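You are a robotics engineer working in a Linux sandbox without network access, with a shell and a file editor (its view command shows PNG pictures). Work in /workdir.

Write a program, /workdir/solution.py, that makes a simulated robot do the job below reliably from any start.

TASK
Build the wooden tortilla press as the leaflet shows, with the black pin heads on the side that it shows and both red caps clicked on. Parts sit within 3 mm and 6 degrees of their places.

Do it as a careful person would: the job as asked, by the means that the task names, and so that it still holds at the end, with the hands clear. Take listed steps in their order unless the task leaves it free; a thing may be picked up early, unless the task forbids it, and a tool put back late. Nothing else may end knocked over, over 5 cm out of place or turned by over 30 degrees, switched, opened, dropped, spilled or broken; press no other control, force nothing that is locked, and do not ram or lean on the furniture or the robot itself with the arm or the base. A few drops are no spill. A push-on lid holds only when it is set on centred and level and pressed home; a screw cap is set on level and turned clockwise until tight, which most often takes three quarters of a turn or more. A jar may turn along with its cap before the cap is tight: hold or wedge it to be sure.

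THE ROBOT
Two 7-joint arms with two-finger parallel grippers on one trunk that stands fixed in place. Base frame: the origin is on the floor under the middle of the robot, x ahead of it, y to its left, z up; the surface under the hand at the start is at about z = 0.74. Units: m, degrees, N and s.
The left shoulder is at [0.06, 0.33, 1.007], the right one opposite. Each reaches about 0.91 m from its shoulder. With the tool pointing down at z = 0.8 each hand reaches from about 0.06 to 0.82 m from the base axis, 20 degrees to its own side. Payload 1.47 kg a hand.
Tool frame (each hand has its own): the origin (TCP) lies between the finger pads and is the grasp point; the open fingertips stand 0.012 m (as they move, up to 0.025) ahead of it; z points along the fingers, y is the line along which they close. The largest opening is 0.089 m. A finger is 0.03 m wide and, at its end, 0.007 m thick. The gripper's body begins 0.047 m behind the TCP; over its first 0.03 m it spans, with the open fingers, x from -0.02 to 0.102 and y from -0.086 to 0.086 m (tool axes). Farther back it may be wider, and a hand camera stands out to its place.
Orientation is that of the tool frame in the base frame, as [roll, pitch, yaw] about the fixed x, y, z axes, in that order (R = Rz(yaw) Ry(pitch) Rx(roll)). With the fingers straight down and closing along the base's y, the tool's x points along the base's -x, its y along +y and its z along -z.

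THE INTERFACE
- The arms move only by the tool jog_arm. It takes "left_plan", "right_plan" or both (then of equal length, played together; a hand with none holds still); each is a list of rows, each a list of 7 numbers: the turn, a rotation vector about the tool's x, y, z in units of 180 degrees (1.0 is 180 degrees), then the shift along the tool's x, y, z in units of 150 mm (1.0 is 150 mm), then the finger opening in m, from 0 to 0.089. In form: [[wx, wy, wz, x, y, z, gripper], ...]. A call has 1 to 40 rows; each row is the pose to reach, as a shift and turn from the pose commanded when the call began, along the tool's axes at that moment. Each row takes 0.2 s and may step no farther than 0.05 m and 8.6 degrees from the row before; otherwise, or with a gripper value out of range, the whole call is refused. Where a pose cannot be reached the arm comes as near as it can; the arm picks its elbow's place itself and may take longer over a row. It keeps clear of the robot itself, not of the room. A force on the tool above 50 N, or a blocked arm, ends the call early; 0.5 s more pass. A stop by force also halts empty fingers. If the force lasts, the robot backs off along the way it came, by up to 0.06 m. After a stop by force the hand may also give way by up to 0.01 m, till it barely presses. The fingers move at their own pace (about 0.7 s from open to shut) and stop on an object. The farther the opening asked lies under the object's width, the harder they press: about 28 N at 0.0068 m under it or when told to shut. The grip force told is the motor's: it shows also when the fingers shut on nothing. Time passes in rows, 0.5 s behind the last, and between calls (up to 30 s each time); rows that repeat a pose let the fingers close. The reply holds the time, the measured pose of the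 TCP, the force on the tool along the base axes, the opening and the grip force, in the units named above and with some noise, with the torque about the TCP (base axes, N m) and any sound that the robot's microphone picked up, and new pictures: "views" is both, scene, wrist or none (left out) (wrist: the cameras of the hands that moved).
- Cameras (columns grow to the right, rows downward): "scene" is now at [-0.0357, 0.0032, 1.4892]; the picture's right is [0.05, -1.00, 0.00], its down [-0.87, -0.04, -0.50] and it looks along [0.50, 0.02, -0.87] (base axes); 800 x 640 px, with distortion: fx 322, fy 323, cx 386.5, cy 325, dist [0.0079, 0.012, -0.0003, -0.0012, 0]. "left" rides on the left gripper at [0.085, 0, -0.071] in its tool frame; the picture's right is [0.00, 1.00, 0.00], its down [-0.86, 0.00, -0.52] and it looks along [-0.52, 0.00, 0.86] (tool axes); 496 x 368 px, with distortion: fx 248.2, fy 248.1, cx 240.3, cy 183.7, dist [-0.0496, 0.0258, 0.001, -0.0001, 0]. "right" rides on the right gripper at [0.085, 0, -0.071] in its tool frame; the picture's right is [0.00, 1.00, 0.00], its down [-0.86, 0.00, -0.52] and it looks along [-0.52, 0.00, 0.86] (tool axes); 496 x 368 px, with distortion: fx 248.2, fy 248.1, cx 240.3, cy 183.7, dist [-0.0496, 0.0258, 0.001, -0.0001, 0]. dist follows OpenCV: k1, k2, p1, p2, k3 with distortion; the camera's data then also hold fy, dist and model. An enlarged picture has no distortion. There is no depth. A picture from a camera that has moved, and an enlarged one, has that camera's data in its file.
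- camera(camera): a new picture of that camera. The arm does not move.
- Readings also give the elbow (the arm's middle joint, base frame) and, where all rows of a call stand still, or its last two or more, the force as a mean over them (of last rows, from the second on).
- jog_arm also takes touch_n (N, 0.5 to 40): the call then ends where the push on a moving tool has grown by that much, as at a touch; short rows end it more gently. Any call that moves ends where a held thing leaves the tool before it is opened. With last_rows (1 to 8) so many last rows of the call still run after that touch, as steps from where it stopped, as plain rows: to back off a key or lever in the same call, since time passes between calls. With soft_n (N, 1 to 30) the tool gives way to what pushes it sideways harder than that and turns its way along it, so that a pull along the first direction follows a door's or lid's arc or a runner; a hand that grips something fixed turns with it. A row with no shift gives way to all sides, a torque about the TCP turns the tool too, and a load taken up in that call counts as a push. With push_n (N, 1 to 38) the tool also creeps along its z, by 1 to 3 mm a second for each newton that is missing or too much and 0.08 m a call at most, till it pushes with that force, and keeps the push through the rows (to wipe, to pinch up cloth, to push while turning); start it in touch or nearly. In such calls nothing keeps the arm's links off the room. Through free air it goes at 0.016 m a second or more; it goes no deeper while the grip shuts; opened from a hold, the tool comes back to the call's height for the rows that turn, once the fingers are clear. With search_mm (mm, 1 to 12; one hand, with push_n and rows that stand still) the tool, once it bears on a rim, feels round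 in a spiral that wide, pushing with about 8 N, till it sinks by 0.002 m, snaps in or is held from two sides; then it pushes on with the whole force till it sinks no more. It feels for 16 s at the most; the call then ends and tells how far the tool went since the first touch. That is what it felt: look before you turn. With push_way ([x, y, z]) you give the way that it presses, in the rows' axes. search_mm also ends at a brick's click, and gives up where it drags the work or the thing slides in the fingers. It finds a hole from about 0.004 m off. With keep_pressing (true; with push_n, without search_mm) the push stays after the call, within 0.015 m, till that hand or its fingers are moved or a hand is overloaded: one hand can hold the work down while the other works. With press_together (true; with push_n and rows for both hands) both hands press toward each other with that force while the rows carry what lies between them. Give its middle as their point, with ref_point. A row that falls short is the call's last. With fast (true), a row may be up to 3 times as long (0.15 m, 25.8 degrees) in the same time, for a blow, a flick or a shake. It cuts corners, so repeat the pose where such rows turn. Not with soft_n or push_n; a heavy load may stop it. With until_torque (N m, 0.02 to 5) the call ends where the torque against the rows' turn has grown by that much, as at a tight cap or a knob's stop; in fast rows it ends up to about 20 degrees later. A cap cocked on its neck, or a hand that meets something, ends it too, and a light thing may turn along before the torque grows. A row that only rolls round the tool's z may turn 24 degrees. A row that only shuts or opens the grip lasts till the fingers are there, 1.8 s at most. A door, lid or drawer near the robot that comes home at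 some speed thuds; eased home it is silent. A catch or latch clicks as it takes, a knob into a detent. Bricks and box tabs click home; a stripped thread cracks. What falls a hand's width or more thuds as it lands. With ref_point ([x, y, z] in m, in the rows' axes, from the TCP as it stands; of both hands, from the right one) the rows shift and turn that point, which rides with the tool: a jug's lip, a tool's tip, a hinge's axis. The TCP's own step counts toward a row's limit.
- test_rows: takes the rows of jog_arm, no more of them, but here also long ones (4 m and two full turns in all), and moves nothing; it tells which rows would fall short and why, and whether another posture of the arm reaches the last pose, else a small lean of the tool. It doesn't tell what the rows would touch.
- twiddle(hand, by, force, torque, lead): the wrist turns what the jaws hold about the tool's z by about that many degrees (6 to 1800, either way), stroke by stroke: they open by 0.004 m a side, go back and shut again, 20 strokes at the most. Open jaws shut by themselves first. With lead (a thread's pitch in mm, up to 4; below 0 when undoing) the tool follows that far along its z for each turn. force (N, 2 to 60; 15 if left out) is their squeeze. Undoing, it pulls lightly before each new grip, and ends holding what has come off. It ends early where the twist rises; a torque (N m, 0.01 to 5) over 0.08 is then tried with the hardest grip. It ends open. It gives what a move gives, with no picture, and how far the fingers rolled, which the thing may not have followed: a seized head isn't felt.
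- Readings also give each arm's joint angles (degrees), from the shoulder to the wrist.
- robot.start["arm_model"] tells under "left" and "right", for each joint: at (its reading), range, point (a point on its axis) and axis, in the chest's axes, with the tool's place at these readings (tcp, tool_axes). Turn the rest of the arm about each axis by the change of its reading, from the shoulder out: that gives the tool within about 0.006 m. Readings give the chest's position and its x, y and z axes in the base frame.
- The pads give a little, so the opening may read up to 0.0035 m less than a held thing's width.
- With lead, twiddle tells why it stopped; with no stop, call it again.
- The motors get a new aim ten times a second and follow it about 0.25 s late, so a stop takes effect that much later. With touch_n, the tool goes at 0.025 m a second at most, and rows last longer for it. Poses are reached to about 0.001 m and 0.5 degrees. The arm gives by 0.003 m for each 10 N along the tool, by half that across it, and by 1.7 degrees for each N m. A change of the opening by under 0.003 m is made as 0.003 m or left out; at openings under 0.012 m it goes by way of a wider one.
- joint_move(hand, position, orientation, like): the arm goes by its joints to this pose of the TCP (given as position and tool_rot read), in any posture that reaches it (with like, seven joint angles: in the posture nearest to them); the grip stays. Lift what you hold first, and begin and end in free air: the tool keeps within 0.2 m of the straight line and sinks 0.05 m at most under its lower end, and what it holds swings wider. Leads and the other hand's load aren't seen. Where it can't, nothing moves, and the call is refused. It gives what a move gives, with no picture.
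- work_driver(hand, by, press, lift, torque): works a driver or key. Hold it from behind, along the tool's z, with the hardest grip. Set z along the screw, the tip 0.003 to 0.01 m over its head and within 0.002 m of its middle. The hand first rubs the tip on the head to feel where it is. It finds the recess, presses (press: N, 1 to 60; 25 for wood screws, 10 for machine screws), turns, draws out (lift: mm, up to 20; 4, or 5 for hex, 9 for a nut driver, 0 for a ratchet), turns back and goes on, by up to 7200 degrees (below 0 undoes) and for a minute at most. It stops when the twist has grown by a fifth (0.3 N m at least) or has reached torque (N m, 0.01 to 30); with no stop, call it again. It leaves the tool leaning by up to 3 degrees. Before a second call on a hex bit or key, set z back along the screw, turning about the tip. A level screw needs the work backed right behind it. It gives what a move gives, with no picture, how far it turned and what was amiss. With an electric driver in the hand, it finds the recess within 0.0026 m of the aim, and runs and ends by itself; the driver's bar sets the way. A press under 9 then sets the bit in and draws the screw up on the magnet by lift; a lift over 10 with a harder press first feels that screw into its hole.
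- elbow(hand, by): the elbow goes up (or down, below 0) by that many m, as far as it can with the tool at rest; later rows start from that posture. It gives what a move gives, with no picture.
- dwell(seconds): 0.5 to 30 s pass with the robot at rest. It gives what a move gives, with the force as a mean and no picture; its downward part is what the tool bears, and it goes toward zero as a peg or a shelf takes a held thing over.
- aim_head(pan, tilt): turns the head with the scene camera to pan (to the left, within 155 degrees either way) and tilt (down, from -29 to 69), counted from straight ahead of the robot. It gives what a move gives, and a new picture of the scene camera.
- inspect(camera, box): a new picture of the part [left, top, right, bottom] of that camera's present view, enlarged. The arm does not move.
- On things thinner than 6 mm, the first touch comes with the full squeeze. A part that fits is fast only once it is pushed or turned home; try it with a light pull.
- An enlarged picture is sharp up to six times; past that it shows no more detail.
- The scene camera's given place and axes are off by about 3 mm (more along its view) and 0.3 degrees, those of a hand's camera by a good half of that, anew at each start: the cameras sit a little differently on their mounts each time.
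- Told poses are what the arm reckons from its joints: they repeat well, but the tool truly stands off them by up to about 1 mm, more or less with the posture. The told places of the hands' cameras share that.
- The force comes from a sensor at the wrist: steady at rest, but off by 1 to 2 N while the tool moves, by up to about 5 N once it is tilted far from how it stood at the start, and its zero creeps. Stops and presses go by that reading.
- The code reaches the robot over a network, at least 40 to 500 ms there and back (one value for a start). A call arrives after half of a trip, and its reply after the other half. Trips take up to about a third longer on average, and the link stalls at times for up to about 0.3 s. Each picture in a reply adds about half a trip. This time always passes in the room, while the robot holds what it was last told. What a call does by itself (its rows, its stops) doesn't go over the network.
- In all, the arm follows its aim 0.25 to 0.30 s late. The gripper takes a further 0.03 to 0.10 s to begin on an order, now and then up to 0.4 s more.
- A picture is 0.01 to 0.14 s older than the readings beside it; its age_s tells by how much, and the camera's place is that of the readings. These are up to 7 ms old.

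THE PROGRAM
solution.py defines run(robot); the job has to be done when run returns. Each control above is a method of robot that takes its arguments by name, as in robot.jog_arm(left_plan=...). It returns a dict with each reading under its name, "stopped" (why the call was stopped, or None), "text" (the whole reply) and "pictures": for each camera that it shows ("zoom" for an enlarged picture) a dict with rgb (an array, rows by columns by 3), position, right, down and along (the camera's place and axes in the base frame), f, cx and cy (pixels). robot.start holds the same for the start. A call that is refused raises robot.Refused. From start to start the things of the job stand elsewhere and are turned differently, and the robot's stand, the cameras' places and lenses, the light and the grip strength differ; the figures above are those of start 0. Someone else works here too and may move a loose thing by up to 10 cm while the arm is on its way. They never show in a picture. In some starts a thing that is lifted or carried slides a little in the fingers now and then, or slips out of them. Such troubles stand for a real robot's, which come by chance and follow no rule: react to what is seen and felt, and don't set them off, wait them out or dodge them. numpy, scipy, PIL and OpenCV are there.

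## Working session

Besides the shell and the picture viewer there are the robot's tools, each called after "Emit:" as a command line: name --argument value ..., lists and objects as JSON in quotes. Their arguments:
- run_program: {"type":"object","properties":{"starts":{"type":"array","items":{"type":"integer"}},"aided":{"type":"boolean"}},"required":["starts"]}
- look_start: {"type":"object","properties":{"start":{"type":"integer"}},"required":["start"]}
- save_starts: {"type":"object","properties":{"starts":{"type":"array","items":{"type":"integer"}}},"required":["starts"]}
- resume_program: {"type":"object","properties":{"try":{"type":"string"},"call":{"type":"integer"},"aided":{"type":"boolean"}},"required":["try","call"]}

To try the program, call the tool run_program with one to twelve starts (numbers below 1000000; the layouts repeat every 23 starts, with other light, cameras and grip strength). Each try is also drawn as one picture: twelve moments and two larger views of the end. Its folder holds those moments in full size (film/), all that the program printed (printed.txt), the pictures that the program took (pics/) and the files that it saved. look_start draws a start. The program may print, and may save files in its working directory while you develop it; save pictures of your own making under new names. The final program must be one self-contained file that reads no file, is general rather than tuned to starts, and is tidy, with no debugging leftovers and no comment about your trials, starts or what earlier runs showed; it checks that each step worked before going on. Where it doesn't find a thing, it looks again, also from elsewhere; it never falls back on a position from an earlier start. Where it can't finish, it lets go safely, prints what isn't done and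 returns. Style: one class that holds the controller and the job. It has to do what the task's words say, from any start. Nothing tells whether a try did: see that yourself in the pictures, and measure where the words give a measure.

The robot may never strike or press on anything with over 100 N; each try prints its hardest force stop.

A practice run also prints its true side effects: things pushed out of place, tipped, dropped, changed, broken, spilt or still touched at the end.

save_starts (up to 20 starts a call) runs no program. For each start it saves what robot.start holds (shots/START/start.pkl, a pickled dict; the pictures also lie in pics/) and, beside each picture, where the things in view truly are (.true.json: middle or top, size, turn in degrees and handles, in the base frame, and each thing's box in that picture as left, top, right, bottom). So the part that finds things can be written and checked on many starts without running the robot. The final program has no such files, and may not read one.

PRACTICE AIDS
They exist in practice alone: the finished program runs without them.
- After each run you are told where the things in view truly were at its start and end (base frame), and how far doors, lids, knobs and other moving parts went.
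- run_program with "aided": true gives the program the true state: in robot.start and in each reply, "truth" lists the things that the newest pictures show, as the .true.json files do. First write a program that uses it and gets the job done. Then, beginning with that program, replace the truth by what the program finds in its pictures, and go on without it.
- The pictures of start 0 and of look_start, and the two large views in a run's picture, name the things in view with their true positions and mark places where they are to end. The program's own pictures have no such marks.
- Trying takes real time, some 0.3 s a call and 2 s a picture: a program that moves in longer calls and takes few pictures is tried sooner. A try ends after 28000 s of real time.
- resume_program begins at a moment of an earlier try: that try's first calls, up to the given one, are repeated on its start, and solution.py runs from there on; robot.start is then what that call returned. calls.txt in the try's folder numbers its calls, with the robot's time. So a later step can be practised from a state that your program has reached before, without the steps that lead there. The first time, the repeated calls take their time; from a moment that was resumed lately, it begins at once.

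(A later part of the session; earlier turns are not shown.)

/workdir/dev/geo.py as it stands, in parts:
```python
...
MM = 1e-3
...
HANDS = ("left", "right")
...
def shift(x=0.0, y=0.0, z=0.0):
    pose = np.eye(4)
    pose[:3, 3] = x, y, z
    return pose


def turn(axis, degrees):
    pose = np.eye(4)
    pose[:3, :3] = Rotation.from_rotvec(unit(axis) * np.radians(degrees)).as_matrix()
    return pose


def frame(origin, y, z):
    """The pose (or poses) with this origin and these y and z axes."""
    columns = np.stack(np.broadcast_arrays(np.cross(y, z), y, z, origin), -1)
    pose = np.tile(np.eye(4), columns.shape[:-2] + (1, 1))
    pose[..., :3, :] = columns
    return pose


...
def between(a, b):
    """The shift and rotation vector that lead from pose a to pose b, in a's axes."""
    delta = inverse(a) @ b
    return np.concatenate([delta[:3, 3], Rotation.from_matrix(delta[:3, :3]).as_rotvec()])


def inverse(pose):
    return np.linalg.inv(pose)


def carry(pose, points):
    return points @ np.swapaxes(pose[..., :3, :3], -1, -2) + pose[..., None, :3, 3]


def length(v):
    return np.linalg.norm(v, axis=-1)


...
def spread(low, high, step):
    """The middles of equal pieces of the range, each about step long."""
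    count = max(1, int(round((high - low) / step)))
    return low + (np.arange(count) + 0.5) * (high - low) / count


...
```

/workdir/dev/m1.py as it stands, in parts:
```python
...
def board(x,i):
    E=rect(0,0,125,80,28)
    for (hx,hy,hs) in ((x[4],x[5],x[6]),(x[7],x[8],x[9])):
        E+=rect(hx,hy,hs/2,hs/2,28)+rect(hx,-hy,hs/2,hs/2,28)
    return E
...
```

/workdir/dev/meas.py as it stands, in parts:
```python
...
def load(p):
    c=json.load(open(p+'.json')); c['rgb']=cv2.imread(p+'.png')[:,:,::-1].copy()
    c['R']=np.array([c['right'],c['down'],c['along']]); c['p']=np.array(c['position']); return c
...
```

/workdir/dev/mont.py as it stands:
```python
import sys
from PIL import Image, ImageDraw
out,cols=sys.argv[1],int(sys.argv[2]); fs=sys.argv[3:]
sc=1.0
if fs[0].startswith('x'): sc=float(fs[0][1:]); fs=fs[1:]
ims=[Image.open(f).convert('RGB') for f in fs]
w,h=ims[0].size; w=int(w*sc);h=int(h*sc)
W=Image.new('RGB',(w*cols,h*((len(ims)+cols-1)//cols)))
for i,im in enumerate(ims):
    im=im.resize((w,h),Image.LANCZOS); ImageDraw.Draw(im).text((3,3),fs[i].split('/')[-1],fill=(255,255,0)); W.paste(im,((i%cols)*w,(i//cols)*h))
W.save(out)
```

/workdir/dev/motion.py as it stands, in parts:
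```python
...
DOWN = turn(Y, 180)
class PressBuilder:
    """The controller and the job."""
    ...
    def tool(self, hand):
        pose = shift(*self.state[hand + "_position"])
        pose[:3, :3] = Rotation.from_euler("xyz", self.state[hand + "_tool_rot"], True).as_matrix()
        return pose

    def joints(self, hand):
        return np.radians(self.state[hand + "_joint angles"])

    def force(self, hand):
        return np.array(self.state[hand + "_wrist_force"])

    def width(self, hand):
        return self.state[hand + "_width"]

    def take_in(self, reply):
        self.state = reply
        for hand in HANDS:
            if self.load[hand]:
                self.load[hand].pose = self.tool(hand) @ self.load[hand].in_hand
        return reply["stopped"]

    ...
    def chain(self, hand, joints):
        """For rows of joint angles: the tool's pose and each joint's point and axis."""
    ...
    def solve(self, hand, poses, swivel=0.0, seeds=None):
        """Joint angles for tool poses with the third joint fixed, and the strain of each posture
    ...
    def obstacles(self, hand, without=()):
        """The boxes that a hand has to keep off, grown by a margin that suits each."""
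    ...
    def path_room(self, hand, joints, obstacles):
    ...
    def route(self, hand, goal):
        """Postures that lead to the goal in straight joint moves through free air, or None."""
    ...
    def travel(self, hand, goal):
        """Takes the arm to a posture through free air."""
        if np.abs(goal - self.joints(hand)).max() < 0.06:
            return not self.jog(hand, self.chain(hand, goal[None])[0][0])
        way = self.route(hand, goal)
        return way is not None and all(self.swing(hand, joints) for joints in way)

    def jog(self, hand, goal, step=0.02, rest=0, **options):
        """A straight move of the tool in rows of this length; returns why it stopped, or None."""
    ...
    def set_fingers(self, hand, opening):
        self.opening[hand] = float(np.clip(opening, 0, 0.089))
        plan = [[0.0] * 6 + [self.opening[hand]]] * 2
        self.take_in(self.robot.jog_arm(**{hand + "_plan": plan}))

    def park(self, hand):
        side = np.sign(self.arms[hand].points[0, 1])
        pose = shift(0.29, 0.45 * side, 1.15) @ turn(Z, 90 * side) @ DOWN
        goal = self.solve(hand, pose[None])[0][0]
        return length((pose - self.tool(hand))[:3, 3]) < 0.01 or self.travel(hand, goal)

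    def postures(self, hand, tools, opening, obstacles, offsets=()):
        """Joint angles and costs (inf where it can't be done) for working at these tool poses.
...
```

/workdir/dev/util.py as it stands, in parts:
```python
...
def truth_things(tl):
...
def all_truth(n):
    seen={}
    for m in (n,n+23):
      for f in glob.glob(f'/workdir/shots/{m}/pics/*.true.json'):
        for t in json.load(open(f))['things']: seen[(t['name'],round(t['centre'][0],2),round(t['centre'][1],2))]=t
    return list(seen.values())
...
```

View /workdir/pics/m.png

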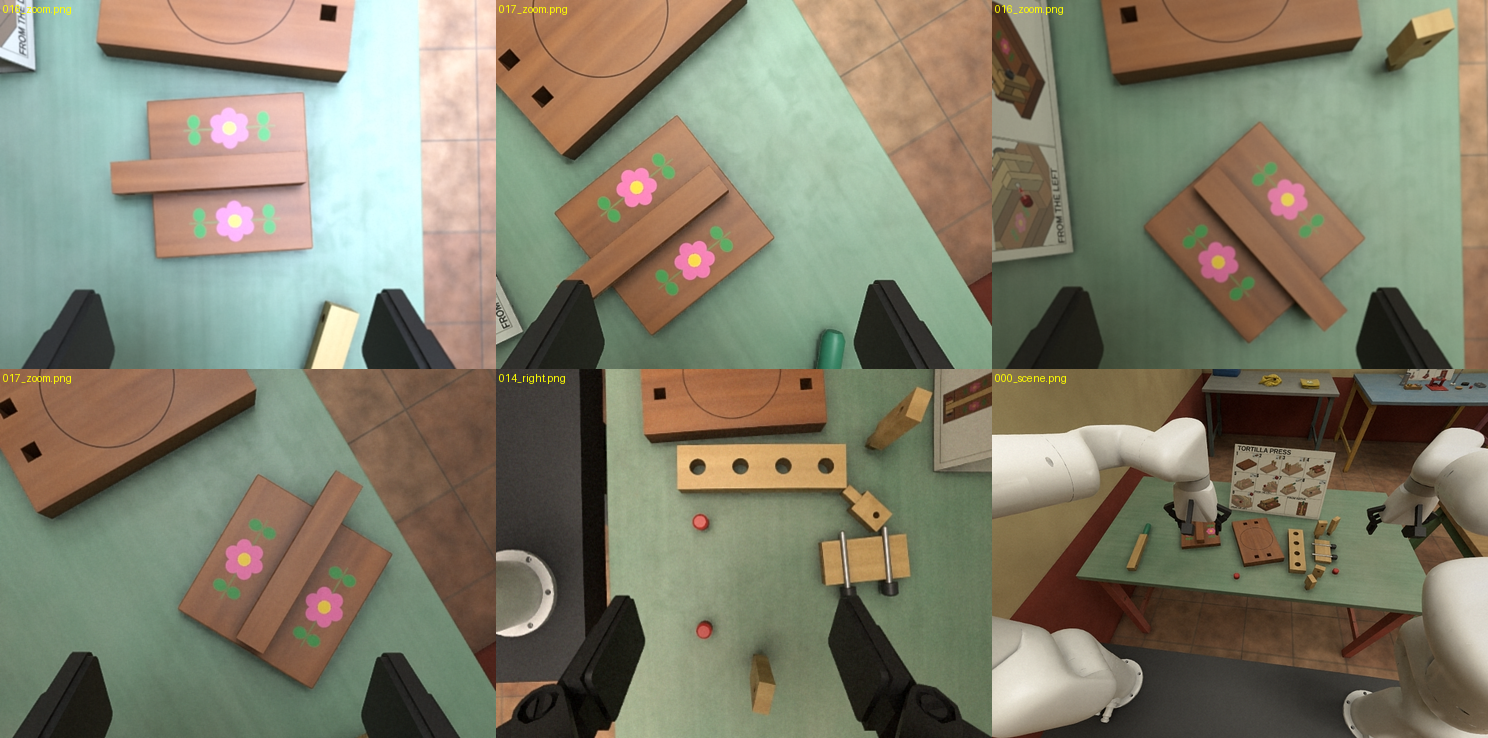

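```bash
cd /workdir; cat dev/t1.py; cat > dev/t2.py <<'E'
exec(open('/workdir/dev/geo.py').read()+open('/workdir/dev/motion.py').read()+open('/workdir/dev/util.py').read())
import sys
for n in list(range(25))+[29,33,34]:
    s=pickle.load(open(f'/workdir/shots/{n}/start.pkl','rb'))
    b=PressBuilder(Record(start=s))
    out=[]
    for h in HANDS:
        p=b.tool(h)
        q0=b.joints(h)
        if p[2,3]<1.07:
            q=b.solve(h,(shift(0,0,1.07-p[2,3])@p)[None],seeds=q0[None])[0][0]
            s[h+'_joint angles']=np.degrees(q); s[h+'_position']=(p[:3,3]+[0,0,1.07-p[2,3]])
    for h in HANDS:
        side = np.sign(b.arms[h].points[0, 1])
        pose = shift(0.29, 0.45 * side, 1.15) @ turn(Z, 90 * side) @ DOWN
        goal = b.solve(h, pose[None])[0][0]
        w=b.route(h,goal)
        out.append((np.degrees(b.joints(h)).round(),None if w is None else len(w)))
        if w is None: print('  ends',b.path_room(h,np.linspace(b.joints(h),goal,15),b.obstacles(h)),np.degrees(goal), b.chain(h,np.linspace(b.joints(h),goal,5))[0][:,:3,3])
        s[h+'_joint angles']=np.degrees(goal); s[h+'_position']=pose[:3,3]
    print(n,out)
E
python dev/t2.py
```

```text
exec(open('/workdir/solution.py').read())
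import time
class R: pass
W=[]
for n in (0,13,5,19):
    r=R(); r.start=pickle.load(open(f'/workdir/shots/{n}/start.pkl','rb')); b=PressBuilder(r)
    c=r.start['pictures']['scene']; v=Record(pose=b.camera_pose(c),f=c['f'],centre=np.array([c['cx'],c['cy']])); im=c['rgb'][:,:,::-1].copy()
    P,H=solids([b.body(h) for h in HANDS]+[t for t in truth_things(all_truth(n)) if t.kind=='leaflet'])
    for p,h in zip(P,H):
        C=np.array(list(itertools.product((-1,1),repeat=3)))*h; u,d=project(v,carry(p,C))
        if d.min()>.02: cv2.polylines(im,[cv2.convexHull(u.astype(np.int32))],True,(255,0,0),1)
    W.append(im)
    t=time.time(); print(b.solve('left',np.array([shift(.5,y,.9)@DOWN for y in(-.4,-.2,0,.2,.33)]))[1],time.time()-t, b.route('left',b.solve('left',(shift(0.29,0.45,1.15)@turn(Z,90)@DOWN)[None])[0][0]))
cv2.imwrite('/workdir/pics/m.png',np.vstack([np.hstack(W[:2]),np.hstack(W[2:])]))
0 [(array([  40.,  -17.,  -15.,  117.,   -4.,   80., -154.]), 1), (array([  81.,  -30.,  -46.,  115.,  -21.,   87., -140.]), 1)]
1 [(array([  59.,  -30.,  -42.,  119.,  -20.,   84., -157.]), 1), (array([   9.,    6.,   22.,   94.,   -2.,   81., -149.]), 1)]
2 [(array([-51., -15.,   1., 113.,   0.,  82., 130.]), 1), (array([  56.,  -10.,  -26.,  109.,   -4.,   79., -149.]), 1)]
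  ends [-0.031 -0.041 -0.043 -0.037 -0.023 -0.002  0.025  0.025  0.025  0.025  0.025  0.025  0.025  0.025  0.025] [ -27.554  -38.936    0.     120.167    0.003   98.769 -117.575] [[ 0.454 -0.269  1.062]
 [ 0.407 -0.365  1.122]
 [ 0.348 -0.416  1.156]
 [ 0.307 -0.435  1.165]
 [ 0.29  -0.45   1.15 ]]
3 [(array([  41.,  -10.,  -13.,  111.,   -2.,   79., -151.]), 1), (array([  99.,  -51.,  -59.,  114.,  -42.,   97., -133.]), None)]
4 [(array([  80.,  -26.,  -61.,  110.,  -23.,   84., -156.]), 1), (array([  56.,  -11.,  -27.,  111.,   -5.,   80., -149.]), 1)]
5 [(array([-30., -16., -18., 114.,  -5.,  82., 132.]), 1), (array([ 103.,  -23.,  -88.,   97.,  -23.,   85., -162.]), 1)]
6 [(array([  75.,  -18.,  -49.,  111.,  -14.,   81., -151.]), 1), (array([  78.,  -35.,  -44.,  117.,  -23.,   90., -139.]), 1)]
  ends [-0.02  -0.031 -0.035 -0.031 -0.019 -0.     0.025  0.025  0.025  0.025  0.025  0.025  0.025  0.025  0.025] [ -27.498  -38.938    0.     120.179   -0.001   98.762 -117.505] [[ 0.462 -0.255  1.063]
 [ 0.416 -0.356  1.122]
 [ 0.357 -0.412  1.157]
 [ 0.311 -0.435  1.166]
 [ 0.29  -0.45   1.15 ]]
7 [(array([  55.,  -10.,  -25.,  110.,   -5.,   79., -149.]), 1), (array([ 101.,  -48.,  -61.,  112.,  -41.,   95., -133.]), None)]
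8 [(array([  43.,   -9.,  -14.,  110.,   -2.,   79., -151.]), 1), (array([  79.,  -33.,  -57.,  113.,  -27.,   87., -151.]), 1)]
9 [(array([  68.,  -26.,  -49.,  115.,  -19.,   83., -155.]), 1), (array([  28.,    0.,    6.,  100.,    0.,   80., -146.]), 1)]
10 [(array([  47.,  -13.,   -7.,  111.,   -2.,   82., -140.]), 1), (array([-62., -20.,  48., 113.,  15.,  81., 162.]), 1)]
11 [(array([  49.,  -11.,  -20.,  111.,   -4.,   79., -150.]), 1), (array([  81.,  -30.,  -46.,  115.,  -21.,   87., -140.]), 1)]
  ends [0.021 0.024 0.025 0.02  0.016 0.007 0.005 0.006 0.009 0.014 0.02  0.025 0.025 0.025 0.025] [ -27.51   -38.926    0.     120.112   -0.005   98.81  -117.51 ] [[ 0.528 -0.375  1.067]
 [ 0.475 -0.395  1.095]
 [ 0.414 -0.411  1.129]
 [ 0.35  -0.429  1.152]
 [ 0.29  -0.45   1.15 ]]
12 [(array([  40.,  -13.,  -14.,  113.,   -3.,   79., -152.]), 1), (array([-98., -20.,  80., 101.,  20.,  83., 158.]), None)]
  ends [0.025 0.023 0.021 0.019 0.019 0.019 0.02  0.021 0.024 0.025 0.025 0.025 0.025 0.025 0.025] [ -27.542  -38.942    0.     120.16    -0.001   98.775 -117.535] [[0.445 0.45  1.07 ]
 [0.409 0.445 1.098]
 [0.371 0.443 1.123]
 [0.33  0.444 1.142]
 [0.29  0.45  1.15 ]]
13 [(array([-74., -23.,  47., 115.,  17.,  82., 147.]), None), (array([   6.,   17.,   31.,   82.,   -8.,   84., -144.]), 1)]
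14 [(array([  27.,   -6.,    2.,  107.,    0.,   79., -151.]), 1), (array([ 105.,  -25.,  -86.,   97.,  -25.,   85., -158.]), 1)]
15 [(array([  40.,  -13.,  -13.,  114.,   -3.,   80., -153.]), 1), (array([  82.,  -34.,  -47.,  119.,  -24.,   86., -137.]), 1)]
16 [(array([  41.,  -11.,  -13.,  111.,   -2.,   79., -152.]), 1), (array([  82.,  -34.,  -47.,  119.,  -24.,   86., -138.]), 1)]
17 [(array([  41.,  -12.,  -13.,  112.,   -3.,   79., -152.]), 1), (array([  84.,  -19.,  -50.,  112.,  -15.,   81., -141.]), 1)]
18 [(array([  61.,  -23.,  -22.,  120.,   -9.,   82., -138.]), 1), (array([  86.,  -35.,  -49.,  118.,  -26.,   87., -136.]), 1)]
19 [(array([-63., -23.,  48., 114.,  17.,  82., 160.]), 1), (array([  26.,   -3.,    6.,  103.,    0.,   80., -148.]), 1)]
20 [(array([  44.,  -18.,   -7.,  118.,   -2.,   80., -142.]), 1), (array([  97.,  -20.,  -85.,   99.,  -20.,   83., -165.]), 1)]
21 [(array([  40.,  -13.,  -13.,  113.,   -3.,   79., -152.]), 1), (array([  82.,  -29.,  -47.,  115.,  -20.,   86., -140.]), 1)]
22 [(array([  73.,  -40.,  -40.,  121.,  -25.,   92., -141.]), 1), (array([ -31.,   39.,   57.,   60.,  -32.,   95., -165.]), 1)]
23 [(array([  23.,   -0.,    5.,  100.,    0.,   80., -152.]), 1), (array([  85.,  -34.,  -49.,  118.,  -25.,   86., -137.]), 1)]
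24 [(array([  84.,  -57.,  -53.,  120.,  -43.,   99., -139.]), 1), (array([   4.,    9.,   27.,   90.,   -4.,   82., -148.]), 1)]
29 [(array([  88.,  -27.,  -61.,  110.,  -23.,   84., -148.]), 1), (array([  82.,  -39.,  -46.,  121.,  -27.,   88., -136.]), 1)]
  ends [ 0.006  0.009  0.003 -0.002 -0.005 -0.006 -0.02  -0.017 -0.012 -0.004  0.007  0.019  0.025  0.025  0.025] [ -27.632  -38.902    0.     120.115   -0.003   98.79  -117.631] [[ 0.551 -0.343  1.07 ]
 [ 0.492 -0.368  1.107]
 [ 0.423 -0.392  1.145]
 [ 0.352 -0.419  1.164]
 [ 0.29  -0.45   1.15 ]]
33 [(array([  27.,   -6.,    2.,  107.,    0.,   79., -151.]), 1), (array([-106.,  -26.,   87.,   96.,   26.,   86.,  159.]), None)]
34 [(array([  40.,  -13.,  -14.,  114.,   -3.,   79., -153.]), 1), (array([  84.,  -34.,  -48.,  118.,  -25.,   86., -137.]), 1)]
```

```bash
cd /workdir; cat > dev/grips.py <<'E'


# ---------------------------------------------------------------- grips and seats (given in mm)

def grip_set(closing, width, patch, down, angles, bounds, cost=0.0):
    """Tool poses in a part's frame, leaning by the angles from the way down. The pads cover as
    much of the patch as they can while their corners stay within bounds(approach)."""
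    patch = np.array(list(itertools.product(*[spread(*r, 1.5) for r in patch])))
    offsets = np.array(list(itertools.product(np.arange(-22, 22.5), [0], np.arange(-32, 12.5))))
    corners = np.array(list(itertools.product((-15, 15), [0], (-12, 25))))
    poses, costs = [], []
    for angle, flip in itertools.product(angles, (1, -1)):
        base = frame(patch.mean(0), flip * closing, turn(closing, angle)[:3, :3] @ down)
        low, high = np.array(bounds(base[:3, 2]), float).T
        reach = carry(base, offsets[:, None] + corners)
        allowed = offsets[((reach >= low) & (reach <= high)).all((1, 2))]
        local = carry(inverse(base), patch) - allowed[:, None]
        inside = np.minimum(15 - np.abs(local[..., 0]), 18.5 - np.abs(local[..., 2] - 6.5))
        cover = np.clip(inside / 4, 0, 1).mean(1) - 1e-3 * length(allowed + [0, 0, 6.5])
        pose = base @ shift(*allowed[cover.argmax()])
        pose[:3, 3] *= MM
        poses.append(pose)
        costs.append(cost + 2 * (1 - cover.max()))
    return Record(poses=np.array(poses), costs=np.array(costs), width=width * MM)


ANY = (-999, 999)


def post_grips(height):
    def bounds(approach):
        flat = [(-999, s) if a > 0.7 else (-s, 999) if a < -0.7 else ANY
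                for a, s in zip(approach, (14, 6))]
        return flat + [(max(28, height - 34), 999)]

    top, angles = (height - 26, height), (0, 15, 30, 42, 56, 70, 90)
    return [grip_set(Y, 18, [(-17, 17), (0, 0), top], -Z, angles, bounds),
            grip_set(X, 34, [(0, 0), (-9, 9), top], -Z, angles, bounds)]


LEANS = (0, -10, 10, -20, 20, -30, 30, -42, 42)
GRIPS = {
    "short post": post_grips(72),
    "tall post": post_grips(98),
    "lid": [grip_set(Y, 30, [(-9, 21), (0, 0), (22, 44)], -Z, LEANS,
                     lambda _: [ANY, ANY, (23, 999)])],
    "lever": [grip_set(Y, 30, [(-20, 10), (0, 0), (2, 24)], -Z, LEANS,
                       lambda _: [ANY, ANY, (3, 999)])],
    "pin": [grip_set(Y, 22, [(0, 0), (0, 0), (-15, -2)], X, (0, -15, -30, -42, -54),
                     lambda _: [(-999, 13), ANY, (-999, -2.6)])],
    "cap": [grip_set(Y, 22, [(0, 0), (0, 0), (2, 15)], -Z, (0, 20, 35, 45, 55, 65),
                     lambda _: [ANY, ANY, (2.6, 999)])],
}
HALF_TURNS = np.array([turn(Z, 0), turn(Z, 180)])
ROLLS = np.array([turn(Z, a) for a in range(0, 360, 15)])
LIKE_POSES = {"short post": HALF_TURNS, "tall post": HALF_TURNS, "lid": HALF_TURNS[:1],
              "lever": HALF_TURNS[:1], "pin": ROLLS, "cap": ROLLS}


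def seat(kind, place, way, entry, stroke):
    """Where a part goes in the press, the way in, and how far before its place it first meets
    something (entry) and is clear of everything (stroke)."""
    pose = frame(np.array(place) * MM, *((Y, Z) if way[2] else (X, Y)))
    return Record(kind=kind, pose=pose, way=way, entry=entry * MM, stroke=stroke * MM, part=None)


def leaflet_steps():
    """The seats in the order of the leaflet; those of one step may be filled in any order."""
    def pin_and_cap(x, z):
        return [[seat("pin", (x, -33.8, z), Y, 79, 92)], [seat("cap", (x, 33.8, z), -Y, 11.4, 30)]]

    return [[seat("short post", (100, y, 4), -Z, 24, 40) for y in (-24.8, 24.8)],
            [seat("tall post", (-100, y, 4), -Z, 24, 40) for y in (-24.8, 24.8)],
            [seat("lid", (0, 0, 28), -Z, 48, 85)], *pin_and_cap(100, 60),
            [seat("lever", (0, 0, 72), -Z, 30, 45)], *pin_and_cap(-100, 84)]
E
cat > dev/plan.py <<'E'

    # ------------------------------------------------------------ planning

    def stances(self, hand, part, grips, poses, offsets, without=()):
        """For each grip: the cheapest way to stand with it at one of the part's poses."""
        like = LIKE_POSES[part.kind]
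        poses = (np.array(poses)[:, None] @ like).reshape(-1, 4, 4)
        tools = poses @ grips.poses[:, None]
        lean = np.degrees(np.arccos(np.clip(-tools[..., 2, 2], -1, 1)))
        costs, joints = np.full(lean.shape, np.inf), np.zeros(lean.shape + (7,))
        live = lean < 68
        joints[live], costs[live] = self.postures(
            hand, tools[live], grips.width + 2 * FINGER_GAP,
            self.obstacles(hand, [part, *without]), offsets)
        costs += 0.5 * (lean / 45) ** 2
        return [Record(cost=costs[g, k], pose=poses[k], which=k // len(like), joints=joints[g, k])
                for g, k in enumerate(costs.argmin(1))]

    def lift_for(self, part):
        return np.array([[0, 0, z] for z in (0.02, 0.045, 0.08, 0.11)])

    def way_in(self, seat):
        back = -self.press()[:3, :3] @ seat.way
        offsets = [back * s for s in np.linspace(0, seat.stroke, 4)[1:]]
        return np.array(offsets + [offsets[-1] + 0.04 * Z])

    def moves(self, hands, part, start, goals, offsets, without=()):
        """The ways to take a part from a pose to one of the goals in one grip, cheapest first."""
        found = []
        for hand, grips in itertools.product(hands, GRIPS[part.kind]):
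            takes = self.stances(hand, part, grips, [start], self.lift_for(part))
            if all(take.cost == np.inf for take in takes):
                continue
            puts = self.stances(hand, part, grips, goals, offsets, without)
            found += [Record(hand=hand, part=part, grip=grip, width=grips.width, take=take, put=put,
                             cost=cost + take.cost + put.cost)
                      for grip, cost, take, put in zip(grips.poses, grips.costs, takes, puts)]
        return sorted((m for m in found if m.cost < np.inf), key=lambda m: m.cost)

    def press(self):
        return self.board.pose
E
sed -i 's/^LEANS = /FINGER_GAP = 7 * MM\nLEANS = /' dev/grips.py
cat > dev/t3.py <<'E'
import time; t=time.time()
exec(''.join(open(f'/workdir/dev/{f}.py').read() for f in ('geo','grips','motion','plan','util')))
print(time.time()-t)
def setup(n):
    s=pickle.load(open(f'/workdir/shots/{n}/start.pkl','rb'))
    b=PressBuilder(Record(start=s))
    for h in HANDS:
        side = np.sign(b.arms[h].points[0, 1])
        pose = shift(0.29, 0.45 * side, 1.15) @ turn(Z, 90 * side) @ DOWN
        s[h+'_joint angles']=np.degrees(b.solve(h, pose[None])[0][0]); s[h+'_position']=pose[:3,3]; s[h+'_tool_rot']=Rotation.from_matrix(pose[:3,:3]).as_euler('xyz',True)
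    b.things=truth_things(all_truth(n))
    b.board=[t for t in b.things if t.kind=='board'][0]
    pins=np.mean([t.pose[:3,3] for t in b.things if t.kind=='pin'],0)
    if (inverse(b.board.pose)@[*pins,1])[1]>0: b.board.pose=b.board.pose@turn(Z,180)
    b.table=Record(sides=np.array([-.65,.65]))
    return b
if __name__=='__main__':
  for k,gs in GRIPS.items(): print(k,[g.costs[::2].round(2) for g in gs])
  for n in range(23):
    t=time.time(); b=setup(n); out=[]; used=[]
    ph='right' if b.board.pose[0,0]>0 else 'left'
    for step in leaflet_steps():
        for s in step:
            parts=[p for p in b.things if p.kind==s.kind and not any(p is u for u in used)]
            if not parts: out.append('?'); continue
            hands={'pin':[ph],'cap':[HANDS[ph=='left']]}.get(s.kind,HANDS)
            ms=sorted([m for p in parts for m in b.moves(hands,p,p.pose,[b.press()@s.pose],b.way_in(s))],key=lambda m:m.cost)
            p=ms[0].part if ms else parts[0]
            out.append(f'{s.kind[:3]}:'+(f'{ms[0].hand[0]}{ms[0].cost:.1f}' if ms else 'XXXX'))
            p.pose=b.press()@s.pose; used.append(p)
    print(n,' '.join(out),len(b.things),round(time.time()-t,1))
E
python dev/t3.py
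```

```text
0.634443998336792
short post [array([0.47, 0.44, 0.46, 0.47, 0.77, 0.66, 0.42]), array([0.  , 0.01, 0.06, 0.11, 1.37, 1.12, 0.74])]
tall post [array([0.47, 0.44, 0.46, 0.47, 0.77, 0.66, 0.42]), array([0.  , 0.01, 0.06, 0.11, 1.37, 1.12, 0.74])]
lid [array([0.59, 0.74, 0.74, 0.89, 0.89, 0.99, 0.99, 1.07, 1.07])]
lever [array([0.51, 0.74, 0.74, 0.89, 0.89, 0.99, 0.99, 1.07, 1.07])]
pin [array([0.56, 0.56, 1.34, 1.89, 1.92])]
cap [array([0.56, 0.7 , 0.65, 0.6 , 0.65, 0.69])]
0 sho:l0.1 sho:r0.1 tal:l0.1 tal:r0.7 lid:r0.8 pin:r1.5 cap:l3.3 lev:l1.3 pin:r1.6 cap:l4.6 14 1.5
1 sho:l0.3 sho:l1.1 tal:l2.2 tal:l2.3 lid:r4.0 pin:l1.6 cap:XXXX lev:r1.4 pin:l1.5 cap:XXXX 14 0.9
2 sho:l1.1 sho:r4.2 tal:l1.4 tal:l3.5 lid:r0.6 pin:l1.9 cap:XXXX lev:r1.1 pin:l1.7 cap:XXXX 12 0.8
3 sho:r0.0 sho:r0.2 tal:r0.1 tal:r1.0 lid:r0.6 pin:r1.5 cap:XXXX lev:l1.0 pin:r1.7 cap:l2.6 13 1.4
4 sho:l0.0 sho:l0.1 tal:l3.1 tal:l5.9 lid:XXXX pin:l1.5 cap:XXXX lev:r2.5 pin:l3.3 cap:XXXX 14 1.0
5 sho:l0.0 sho:l0.0 tal:XXXX tal:XXXX lid:r2.8 pin:l1.5 cap:XXXX lev:r2.8 pin:l2.9 cap:r2.6 11 1.1
6 sho:r0.7 sho:XXXX tal:l0.0 tal:r0.0 lid:l0.8 pin:r1.7 cap:XXXX lev:l1.0 pin:r1.8 cap:l2.5 13 1.3
7 sho:r0.0 sho:l0.1 tal:l0.1 tal:r0.1 lid:l0.8 pin:r2.1 cap:l2.8 lev:l1.7 pin:r2.6 cap:l2.9 14 1.5
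8 sho:r0.0 sho:r0.1 tal:r0.0 tal:r0.1 lid:l0.6 pin:r1.5 cap:l6.0 lev:l1.4 pin:r1.5 cap:l5.0 13 1.6
9 sho:l0.1 sho:XXXX tal:l0.6 tal:l1.2 lid:r0.6 pin:l2.4 cap:XXXX lev:r1.1 pin:l2.1 cap:XXXX 14 0.8
10 sho:r0.6 sho:r1.7 tal:r0.5 tal:r2.8 lid:l0.6 pin:r1.5 cap:l5.9 lev:l1.0 pin:r1.6 cap:l5.1 13 1.0
11 sho:l0.0 sho:XXXX tal:r0.1 tal:r0.1 lid:l0.8 pin:r1.5 cap:l3.1 lev:r0.9 pin:r1.7 cap:l4.5 14 1.5
12 sho:l1.5 sho:l1.7 tal:r0.6 tal:r0.4 lid:l1.2 pin:XXXX cap:l6.5 lev:l2.5 pin:r1.4 cap:l3.2 13 1.2
13 sho:l0.8 sho:l4.2 tal:l2.0 tal:l3.5 lid:XXXX pin:l1.6 cap:XXXX lev:r2.6 pin:l1.5 cap:XXXX 14 0.8
14 sho:r0.5 sho:l1.7 tal:l0.1 tal:r0.1 lid:r0.7 pin:r1.8 cap:l2.8 lev:l1.2 pin:r2.1 cap:l4.9 14 1.4
15 sho:r0.0 sho:r0.1 tal:r0.2 tal:r0.8 lid:l0.7 pin:r1.6 cap:l4.7 lev:l1.1 pin:r1.9 cap:l5.7 13 1.8
16 sho:r0.1 sho:l0.7 tal:r0.0 tal:r0.1 lid:l0.7 pin:r1.8 cap:l3.2 lev:l1.5 pin:r2.2 cap:l6.9 14 1.9
17 sho:r0.0 sho:l0.1 tal:r0.1 tal:l0.1 lid:l0.8 pin:r1.5 cap:l2.8 lev:l1.2 pin:r1.7 cap:l3.1 14 1.8
18 sho:r0.1 sho:r0.1 tal:l0.0 tal:r0.1 lid:l0.8 pin:r1.5 cap:XXXX lev:l1.1 pin:r1.5 cap:l2.5 13 1.7
19 sho:l0.3 sho:l3.6 tal:l2.0 tal:l2.0 lid:XXXX pin:l1.7 cap:XXXX lev:r2.8 pin:l1.5 cap:XXXX 14 0.7
20 sho:r0.1 sho:r0.3 tal:l0.0 tal:r0.1 lid:l0.6 pin:r1.5 cap:l6.9 lev:l2.0 pin:r1.5 cap:XXXX 13 1.4
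21 sho:l0.0 sho:XXXX tal:r0.1 tal:r0.1 lid:l1.2 pin:r3.0 cap:XXXX lev:l1.1 pin:r2.3 cap:l3.0 13 1.6
22 sho:l1.2 sho:XXXX tal:XXXX tal:r5.1 lid:XXXX pin:l2.1 cap:XXXX lev:r2.6 pin:l3.1 cap:XXXX 14 0.9
```

```bash
cd /workdir; cat > dev/e4.py <<'E'

def run(robot):
    b=PressBuilder(robot)
    np.set_printoptions(precision=4,suppress=True)
    tr=truth_things(robot.start['truth'])
    for h in HANDS: assert b.park(h)
    b.things=tr
    b.table=Record(sides=np.array([-.65,.65]))
    b.board=[t for t in b.things if t.kind=='board'][0]
    def say(tag,h):
        t=b.state['text']
        extra=[l for l in t.split('\n') if not l.startswith(('left_','right_','time','chest','head'))]
        print(tag,'p',b.tool(h)[:3,3],'F',b.force(h),'w',b.width(h),b.state['stopped'],extra)
    used=[]
    for step in leaflet_steps()[:5]:
      for s in step:
        parts=[p for p in b.things if p.kind==s.kind and not any(p is u for u in used)]
        hands={'pin':['right'],'cap':['left']}.get(s.kind,HANDS)
        ms=sorted([m for p in parts for m in b.moves(hands,p,p.pose,[b.press()@s.pose],b.way_in(s))],key=lambda m:m.cost)
        m=ms[0]; h=m.hand; p=m.part
        print('==',s.kind,h,m.width,m.grip[:3,2:].T.ravel())
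        b.set_fingers(h,m.width+2*FINGER_GAP)
        assert b.travel(h,m.take.joints)
        robot.inspect(camera=h,box=[125,130,355,300])
        b.jog(h,shift(0,0,.03)@m.take.pose@m.grip)
        b.jog(h,m.take.pose@m.grip,step=.005,touch_n=5,rest=1); say('down',h)
        b.set_fingers(h,m.width-.01); say('shut',h)
        p.in_hand=inverse(m.grip); b.load[h]=p
        b.jog(h,shift(0,0,.11)@b.tool(h),rest=3); say('up',h)
        assert b.travel(h,m.put.joints)
        T=m.put.pose@m.grip; way=b.press()[:3,:3]@s.way
        b.jog(h,shift(*-way*s.stroke)@T)
        b.jog(h,shift(*-way*(s.entry+.003))@T,rest=2); say('hover',h); print('  err',between(b.tool(h),shift(*-way*(s.entry+.003))@T))
        robot.inspect(camera=h,box=[125,130,355,300])
        if s.kind=='cap':
            return
        b.jog(h,shift(*way*.002)@T,step=.003,touch_n=6); say('in',h); left=(T-b.tool(h))[:3,3]@way; print('  left',left)
        if left>.004:
            lw=b.tool(h)[:3,:3].T@way
            b.take_in(robot.jog_arm(**{h+'_plan':[[0]*6+[b.opening[h]]]*10},push_n=12,search_mm=4,push_way=lw.tolist())); say('search',h)
            print('  moved',(b.tool(h)-T)[:3,3])
        left=(T-b.tool(h))[:3,3]@way
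        b.jog(h,shift(*way*(left+.008))@b.tool(h),step=.002,touch_n=15); say('push',h); print('  left',(T-b.tool(h))[:3,3]@way)
        b.take_in(robot.dwell(seconds=.5)); say('dwell',h)
        robot.inspect(camera=h,box=[125,130,355,300])
        b.jog(h,shift(*way*((T-b.tool(h))[:3,3]@way))@b.tool(h)); say('back',h)
        b.load[h]=None; p.pose=b.press()@s.pose; used.append(p)
        if s.kind=='pin': continue
        b.set_fingers(h,m.width+2*FINGER_GAP)
        b.jog(h,shift(0,0,.1)@b.tool(h))
        robot.inspect(camera=h,box=[125,60,355,230])
        b.park(h)
E
dev/mk geo.py grips.py motion.py plan.py util.py e4.py
```

```text
(no output)
```

Emit:
run_program --starts '[0]' --aided true

```text
start 0: the program crashed; ended at 257 s after 128 calls; force stops 0; side effects: tp pin1 is still touched; picture: runs/008_start0/film.png
truly, at the start (base frame, m): press board middle [0.412, -0.004, 0.754], turned -90.0 degrees; short hinge post middle [0.27, -0.145, 0.776], turned 39.0 degrees; short hinge post middle [0.228, 0.043, 0.776], turned -175.0 degrees; tall lever post middle [0.268, -0.379, 0.789], turned -52.0 degrees; tall lever post middle [0.472, -0.12, 0.789], turned -87.0 degrees; painted press lid middle [0.467, 0.209, 0.762], turned 91.0 degrees; press lever middle [0.437, 0.445, 0.752], turned -43.0 degrees; steel pin middle [0.535, -0.278, 0.756], turned -173.0 degrees; steel pin middle [0.594, -0.27, 0.756], turned -173.0 degrees; red end cap middle [0.404, -0.234, 0.749], turned -39.0 degrees; red end cap middle [0.458, -0.336, 0.749], turned 72.0 degrees; parts block middle [0.43, -0.17, 0.753], turned -90.0 degrees; pin rest middle [0.564, -0.27, 0.748], turned -83.0 degrees; leaflet middle [0.723, 0.018, 0.873], turned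 -94.0 degrees
truly, at the end (base frame, m): press board middle [0.413, -0.002, 0.754], turned -89.0 degrees; short hinge post middle [0.513, -0.025, 0.78], turned 90.0 degrees; short hinge post middle [0.512, 0.026, 0.78], turned -89.0 degrees; tall lever post middle [0.312, 0.021, 0.793], turned 90.0 degrees; tall lever post middle [0.313, -0.028, 0.793], turned 91.0 degrees; painted press lid middle [0.43, 0.0, 0.79], turned -89.0 degrees; press lever middle [0.437, 0.445, 0.752], turned -43.0 degrees; steel pin middle [0.534, -0.278, 0.756], turned -173.0 degrees; steel pin middle [0.512, -0.005, 0.8], turned 3.0 degrees; red end cap middle [0.404, -0.234, 0.749], turned -39.0 degrees; red end cap middle [0.458, -0.336, 0.749], turned 72.0 degrees; parts block middle [0.43, -0.17, 0.753], turned -90.0 degrees; leaflet middle [0.723, 0.018, 0.873], turned -94.0 degrees; pin rest middle [0.564, -0.27, 0.748], turned -83.0 degrees
 about the tool's z of: [330.0, -30.0]"]
  err [ 0.      0.     -0.0001 -0.0009  0.0035  0.0052]
in p [ 0.4187 -0.0036  0.8184] F [-0.1 -0.1  0.6] w 0.03 None ["right joints allow a turn about the tool's z of: [350.0, -30.0]"]
  left 0.00013732366579166655
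push p [ 0.4183 -0.0038  0.8184] F [ 0.4  0.6 -1. ] w 0.03 stopped in row 5 (right hand): the force on the tool changed by as much as was asked; the commanded pose now lies on the row's line, as far along as the tool got ["right joints allow a turn about the tool's z of: [350.0, -30.0]", "stopped in row 5 (right hand): the force on the tool changed by as much as was asked; the commanded pose now lies on the row's line, as far along as the tool got"]
  left 0.00013732366579166655
dwell p [ 0.4184 -0.0036  0.8184] F [-0.1  0.2 -3. ] w 0.03 None []
back p [ 0.4185 -0.0036  0.8184] F [ 0.5  0.9 -3.6] w 0.03 None ["right joints allow a turn about the tool's z of: [350.0, -30.0]"]
== pin right 0.022 [ 0.9659  0.      0.2588 -0.0177  0.     -0.0236]
down p [ 0.6001 -0.3238  0.773 ] F [0.  0.2 0.3] w 0.0355 None ["right joints allow a turn about the tool's z of: [120.0, -290.0]"]
shut p [ 0.6002 -0.3241  0.7732] F [-0.1  0.2  0.6] w 0.0221 None ["right joints allow a turn about the tool's z of: [120.0, -290.0]"]
up p [ 0.6005 -0.3238  0.8836] F [-0.1  0.5 -0.3] w 0.0221 None ["right joints allow a turn about the tool's z of: [110.0, -290.0]"]
hover p [ 0.516  -0.1431  0.8173] F [ 0.5  0.4 -0.3] w 0.0221 None ["right joints allow a turn about the tool's z of: [90.0, -320.0]"]
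  err [ 0.0003 -0.0006 -0.      0.0002 -0.0033  0.0003]
in p [ 0.5164 -0.06    0.8172] F [ 0.1 -1.   0.2] w 0.0216 None ["right joints allow a turn about the tool's z of: [80.0, -330.0]"]
  left -0.0013944582100436226
push p [ 0.5172 -0.0555  0.8179] F [-0.5 -4.2  1.3] w 0.0216 None ["right joints allow a turn about the tool's z of: [80.0, -330.0]"]
  left -0.00589445821004362
dwell p [ 0.5172 -0.0554  0.8178] F [-0.3 -4.2  1.2] w 0.0216 None []
back p [ 0.5163 -0.0584  0.8175] F [ 0.7  0.4 -0.3] w 0.0216 None ["right joints allow a turn about the tool's z of: [80.0, -330.0]"]
Traceback (most recent call last):
  File "solution.py", line 766, in run
    m=ms[0]; h=m.hand; p=m.part
      ~~^^^
IndexError: list index out of range
```

```bash
cd /workdir; sed -E 's/"?(left|right) joints allow[^"]*"//; s/the commanded pose now lies[^"]*//g; s/stopped in row ([0-9]+) \([a-z ]*\): the force on the tool changed by as much as was asked;/TOUCH\1/g' runs/008_start0/printed.txt | head -60 | cut -c1-200; ls runs/008_start0/pics/*zoom.png | wc -l; python dev/mont.py pics/m.png 5 x0.75 runs/008_start0/pics/*zoom.png; tail -5 runs/008_start0/calls.txt
```

```text
== short post left 0.034 [ 0.     0.    -1.     0.     0.     0.066]
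down p [ 0.2696 -0.1445  0.8056] F [0.1 0.1 0.1] w 0.0484 None []
shut p [ 0.2695 -0.1445  0.8059] F [0.1 0.1 0.4] w 0.034 None []
up p [ 0.27   -0.1448  0.9158] F [ 0.   0.2 -0.8] w 0.034 None []
hover p [ 0.5123 -0.029   0.8367] F [ 0.4 -0.4 -0.3] w 0.034 None []
  err [ 0.0002 -0.0003 -0.0003 -0.0017 -0.     -0.    ]
in p [ 0.5121 -0.0279  0.8325] F [ 0.2  0.  -0.5] w 0.034 TOUCH4 "TOUCH4 "]
  left 0.022499999999999964
search p [ 0.5125 -0.0278  0.8098] F [0.2 0.3 0.3] w 0.034 stopped in row 10 (left hand): it sank and bears again, or is held from two sides; the commanded pose is now the measured one [, 'the left to
  moved [ 0.0005  0.001  -0.0002]
push p [ 0.5124 -0.0278  0.8098] F [-0.2  0.   0.3] w 0.034 TOUCH4 "TOUCH4 "]
  left -0.000200000000000089
dwell p [ 0.5125 -0.0279  0.8098] F [0.  0.1 0.2] w 0.034 None []
back p [ 0.5125 -0.0279  0.8098] F [0.  0.3 0.2] w 0.034 None []
== short post right 0.034 [ 0.      0.2588 -0.9659  0.     -0.0021  0.0667]
down p [0.2294 0.0436 0.8069] F [0.2 0.3 0.1] w 0.0484 None []
shut p [0.2293 0.0435 0.8069] F [0.3 0.3 0.2] w 0.034 None []
up p [0.2291 0.0435 0.9167] F [ 0.   0.4 -0.3] w 0.034 None []
hover p [0.5122 0.0227 0.8372] F [-0.2  0.5 -0.1] w 0.034 None []
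  err [-0.      0.0002 -0.0006  0.0031 -0.0052 -0.0051]
in p [0.5119 0.0229 0.8111] F [-0.8 -0.7  3.9] w 0.034 None []
  left 0.00037259338968753664
push p [0.512  0.0233 0.8111] F [-0.2 -0.2  1.2] w 0.034 TOUCH5 "TOUCH5 "]
  left 0.00037259338968753664
dwell p [0.5122 0.0233 0.8111] F [0.1 0.1 0.3] w 0.034 None []
back p [0.5122 0.0233 0.8111] F [0.  0.1 0.3] w 0.034 None []
== tall post left 0.034 [ 0.     0.    -1.     0.     0.     0.092]
down p [ 0.4718 -0.1198  0.8315] F [ 0.6  0.1 -0.2] w 0.048 None []
shut p [ 0.4717 -0.1202  0.8321] F [ 0.4 -0.5  1.1] w 0.034 None []
up p [ 0.4719 -0.1197  0.9415] F [ 0.1 -0.1 -0.4] w 0.034 None []
hover p [ 0.3118 -0.0289  0.8628] F [ 0.3  0.8 -0.4] w 0.034 None []
  err [ 0.0001  0.0002 -0.0002 -0.0017 -0.0017 -0.0035]
in p [ 0.3123 -0.0293  0.8363] F [0.3 0.3 3.8] w 0.034 None []
  left 0.000300000000000078
push p [ 0.3121 -0.0297  0.8362] F [ 0.1 -1.6 -0.2] w 0.034 TOUCH5 "TOUCH5 "]
  left 0.000200000000000089
dwell p [ 0.3123 -0.0296  0.8362] F [ 0.5 -2.1 -0.4] w 0.034 None []
back p [ 0.3123 -0.0296  0.8362] F [ 0.4 -1.9 -0.6] w 0.034 None []
== tall post right 0.034 [ 0.      0.5    -0.866   0.     -0.0036  0.0933]
down p [ 0.27   -0.3821  0.8335] F [0.3 0.3 0.2] w 0.048 None []
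shut p [ 0.27   -0.3821  0.8336] F [0.3 0.2 0.3] w 0.034 None []
up p [ 0.2698 -0.3822  0.9439] F [ 0.3  0.5 -0.5] w 0.034 None []
hover p [0.3118 0.024  0.8642] F [ 0.   0.2 -0.1] w 0.034 None []
  err [ 0.0003  0.0002 -0.0003 -0.0017 -0.0017  0.003 ]
in p [0.3123 0.0245 0.8377] F [-0.8 -1.2  5.2] w 0.034 None []
  left 0.00040577136594011076
push p [0.312  0.0248 0.8375] F [0.1 0.1 0.6] w 0.034 TOUCH5 "TOUCH5 "]
  left 0.0002057713659401328
dwell p [0.3121 0.025  0.8375] F [-0.1  0.2  0. ] w 0.034 None []
back p [0.3121 0.025  0.8375] F [-0.1  0.2 -0.1] w 0.034 None []
== lid right 0.03 [-0.1736  0.     -0.9848  0.006   0.      0.0503]
down p [0.4787 0.2093 0.79  ] F [-0.1  0.5  0.2] w 0.0444 None []
shut p [0.4785 0.2095 0.7903] F [-1.  -0.1  1.5] w 0.03 None []
up p [0.4788 0.2089 0.9006] F [-0.1  0.4 -4.7] w 0.03 None []
hover p [ 0.418  -0.004   0.8692] F [ 0.1  0.3 -4.8] w 0.03 None []
  err [ 0.      0.     -0.0001 -0.0009  0.0035  0.0052]
in p [ 0.4187 -0.0036  0.8184] F [-0.1 -0.1  0.6] w 0.03 None []
  left 0.00013732366579166655
push p [ 0.4183 -0.0038  0.8184] F [ 0.4  0.6 -1. ] w 0.03 TOUCH5 "TOUCH5 "]
  left 0.00013732366579166655
23
124 252.4 s jog_arm
125 254.1 s jog_arm
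126 255.5 s dwell
127 255.8 s inspect
128 257.1 s jog_arm
```

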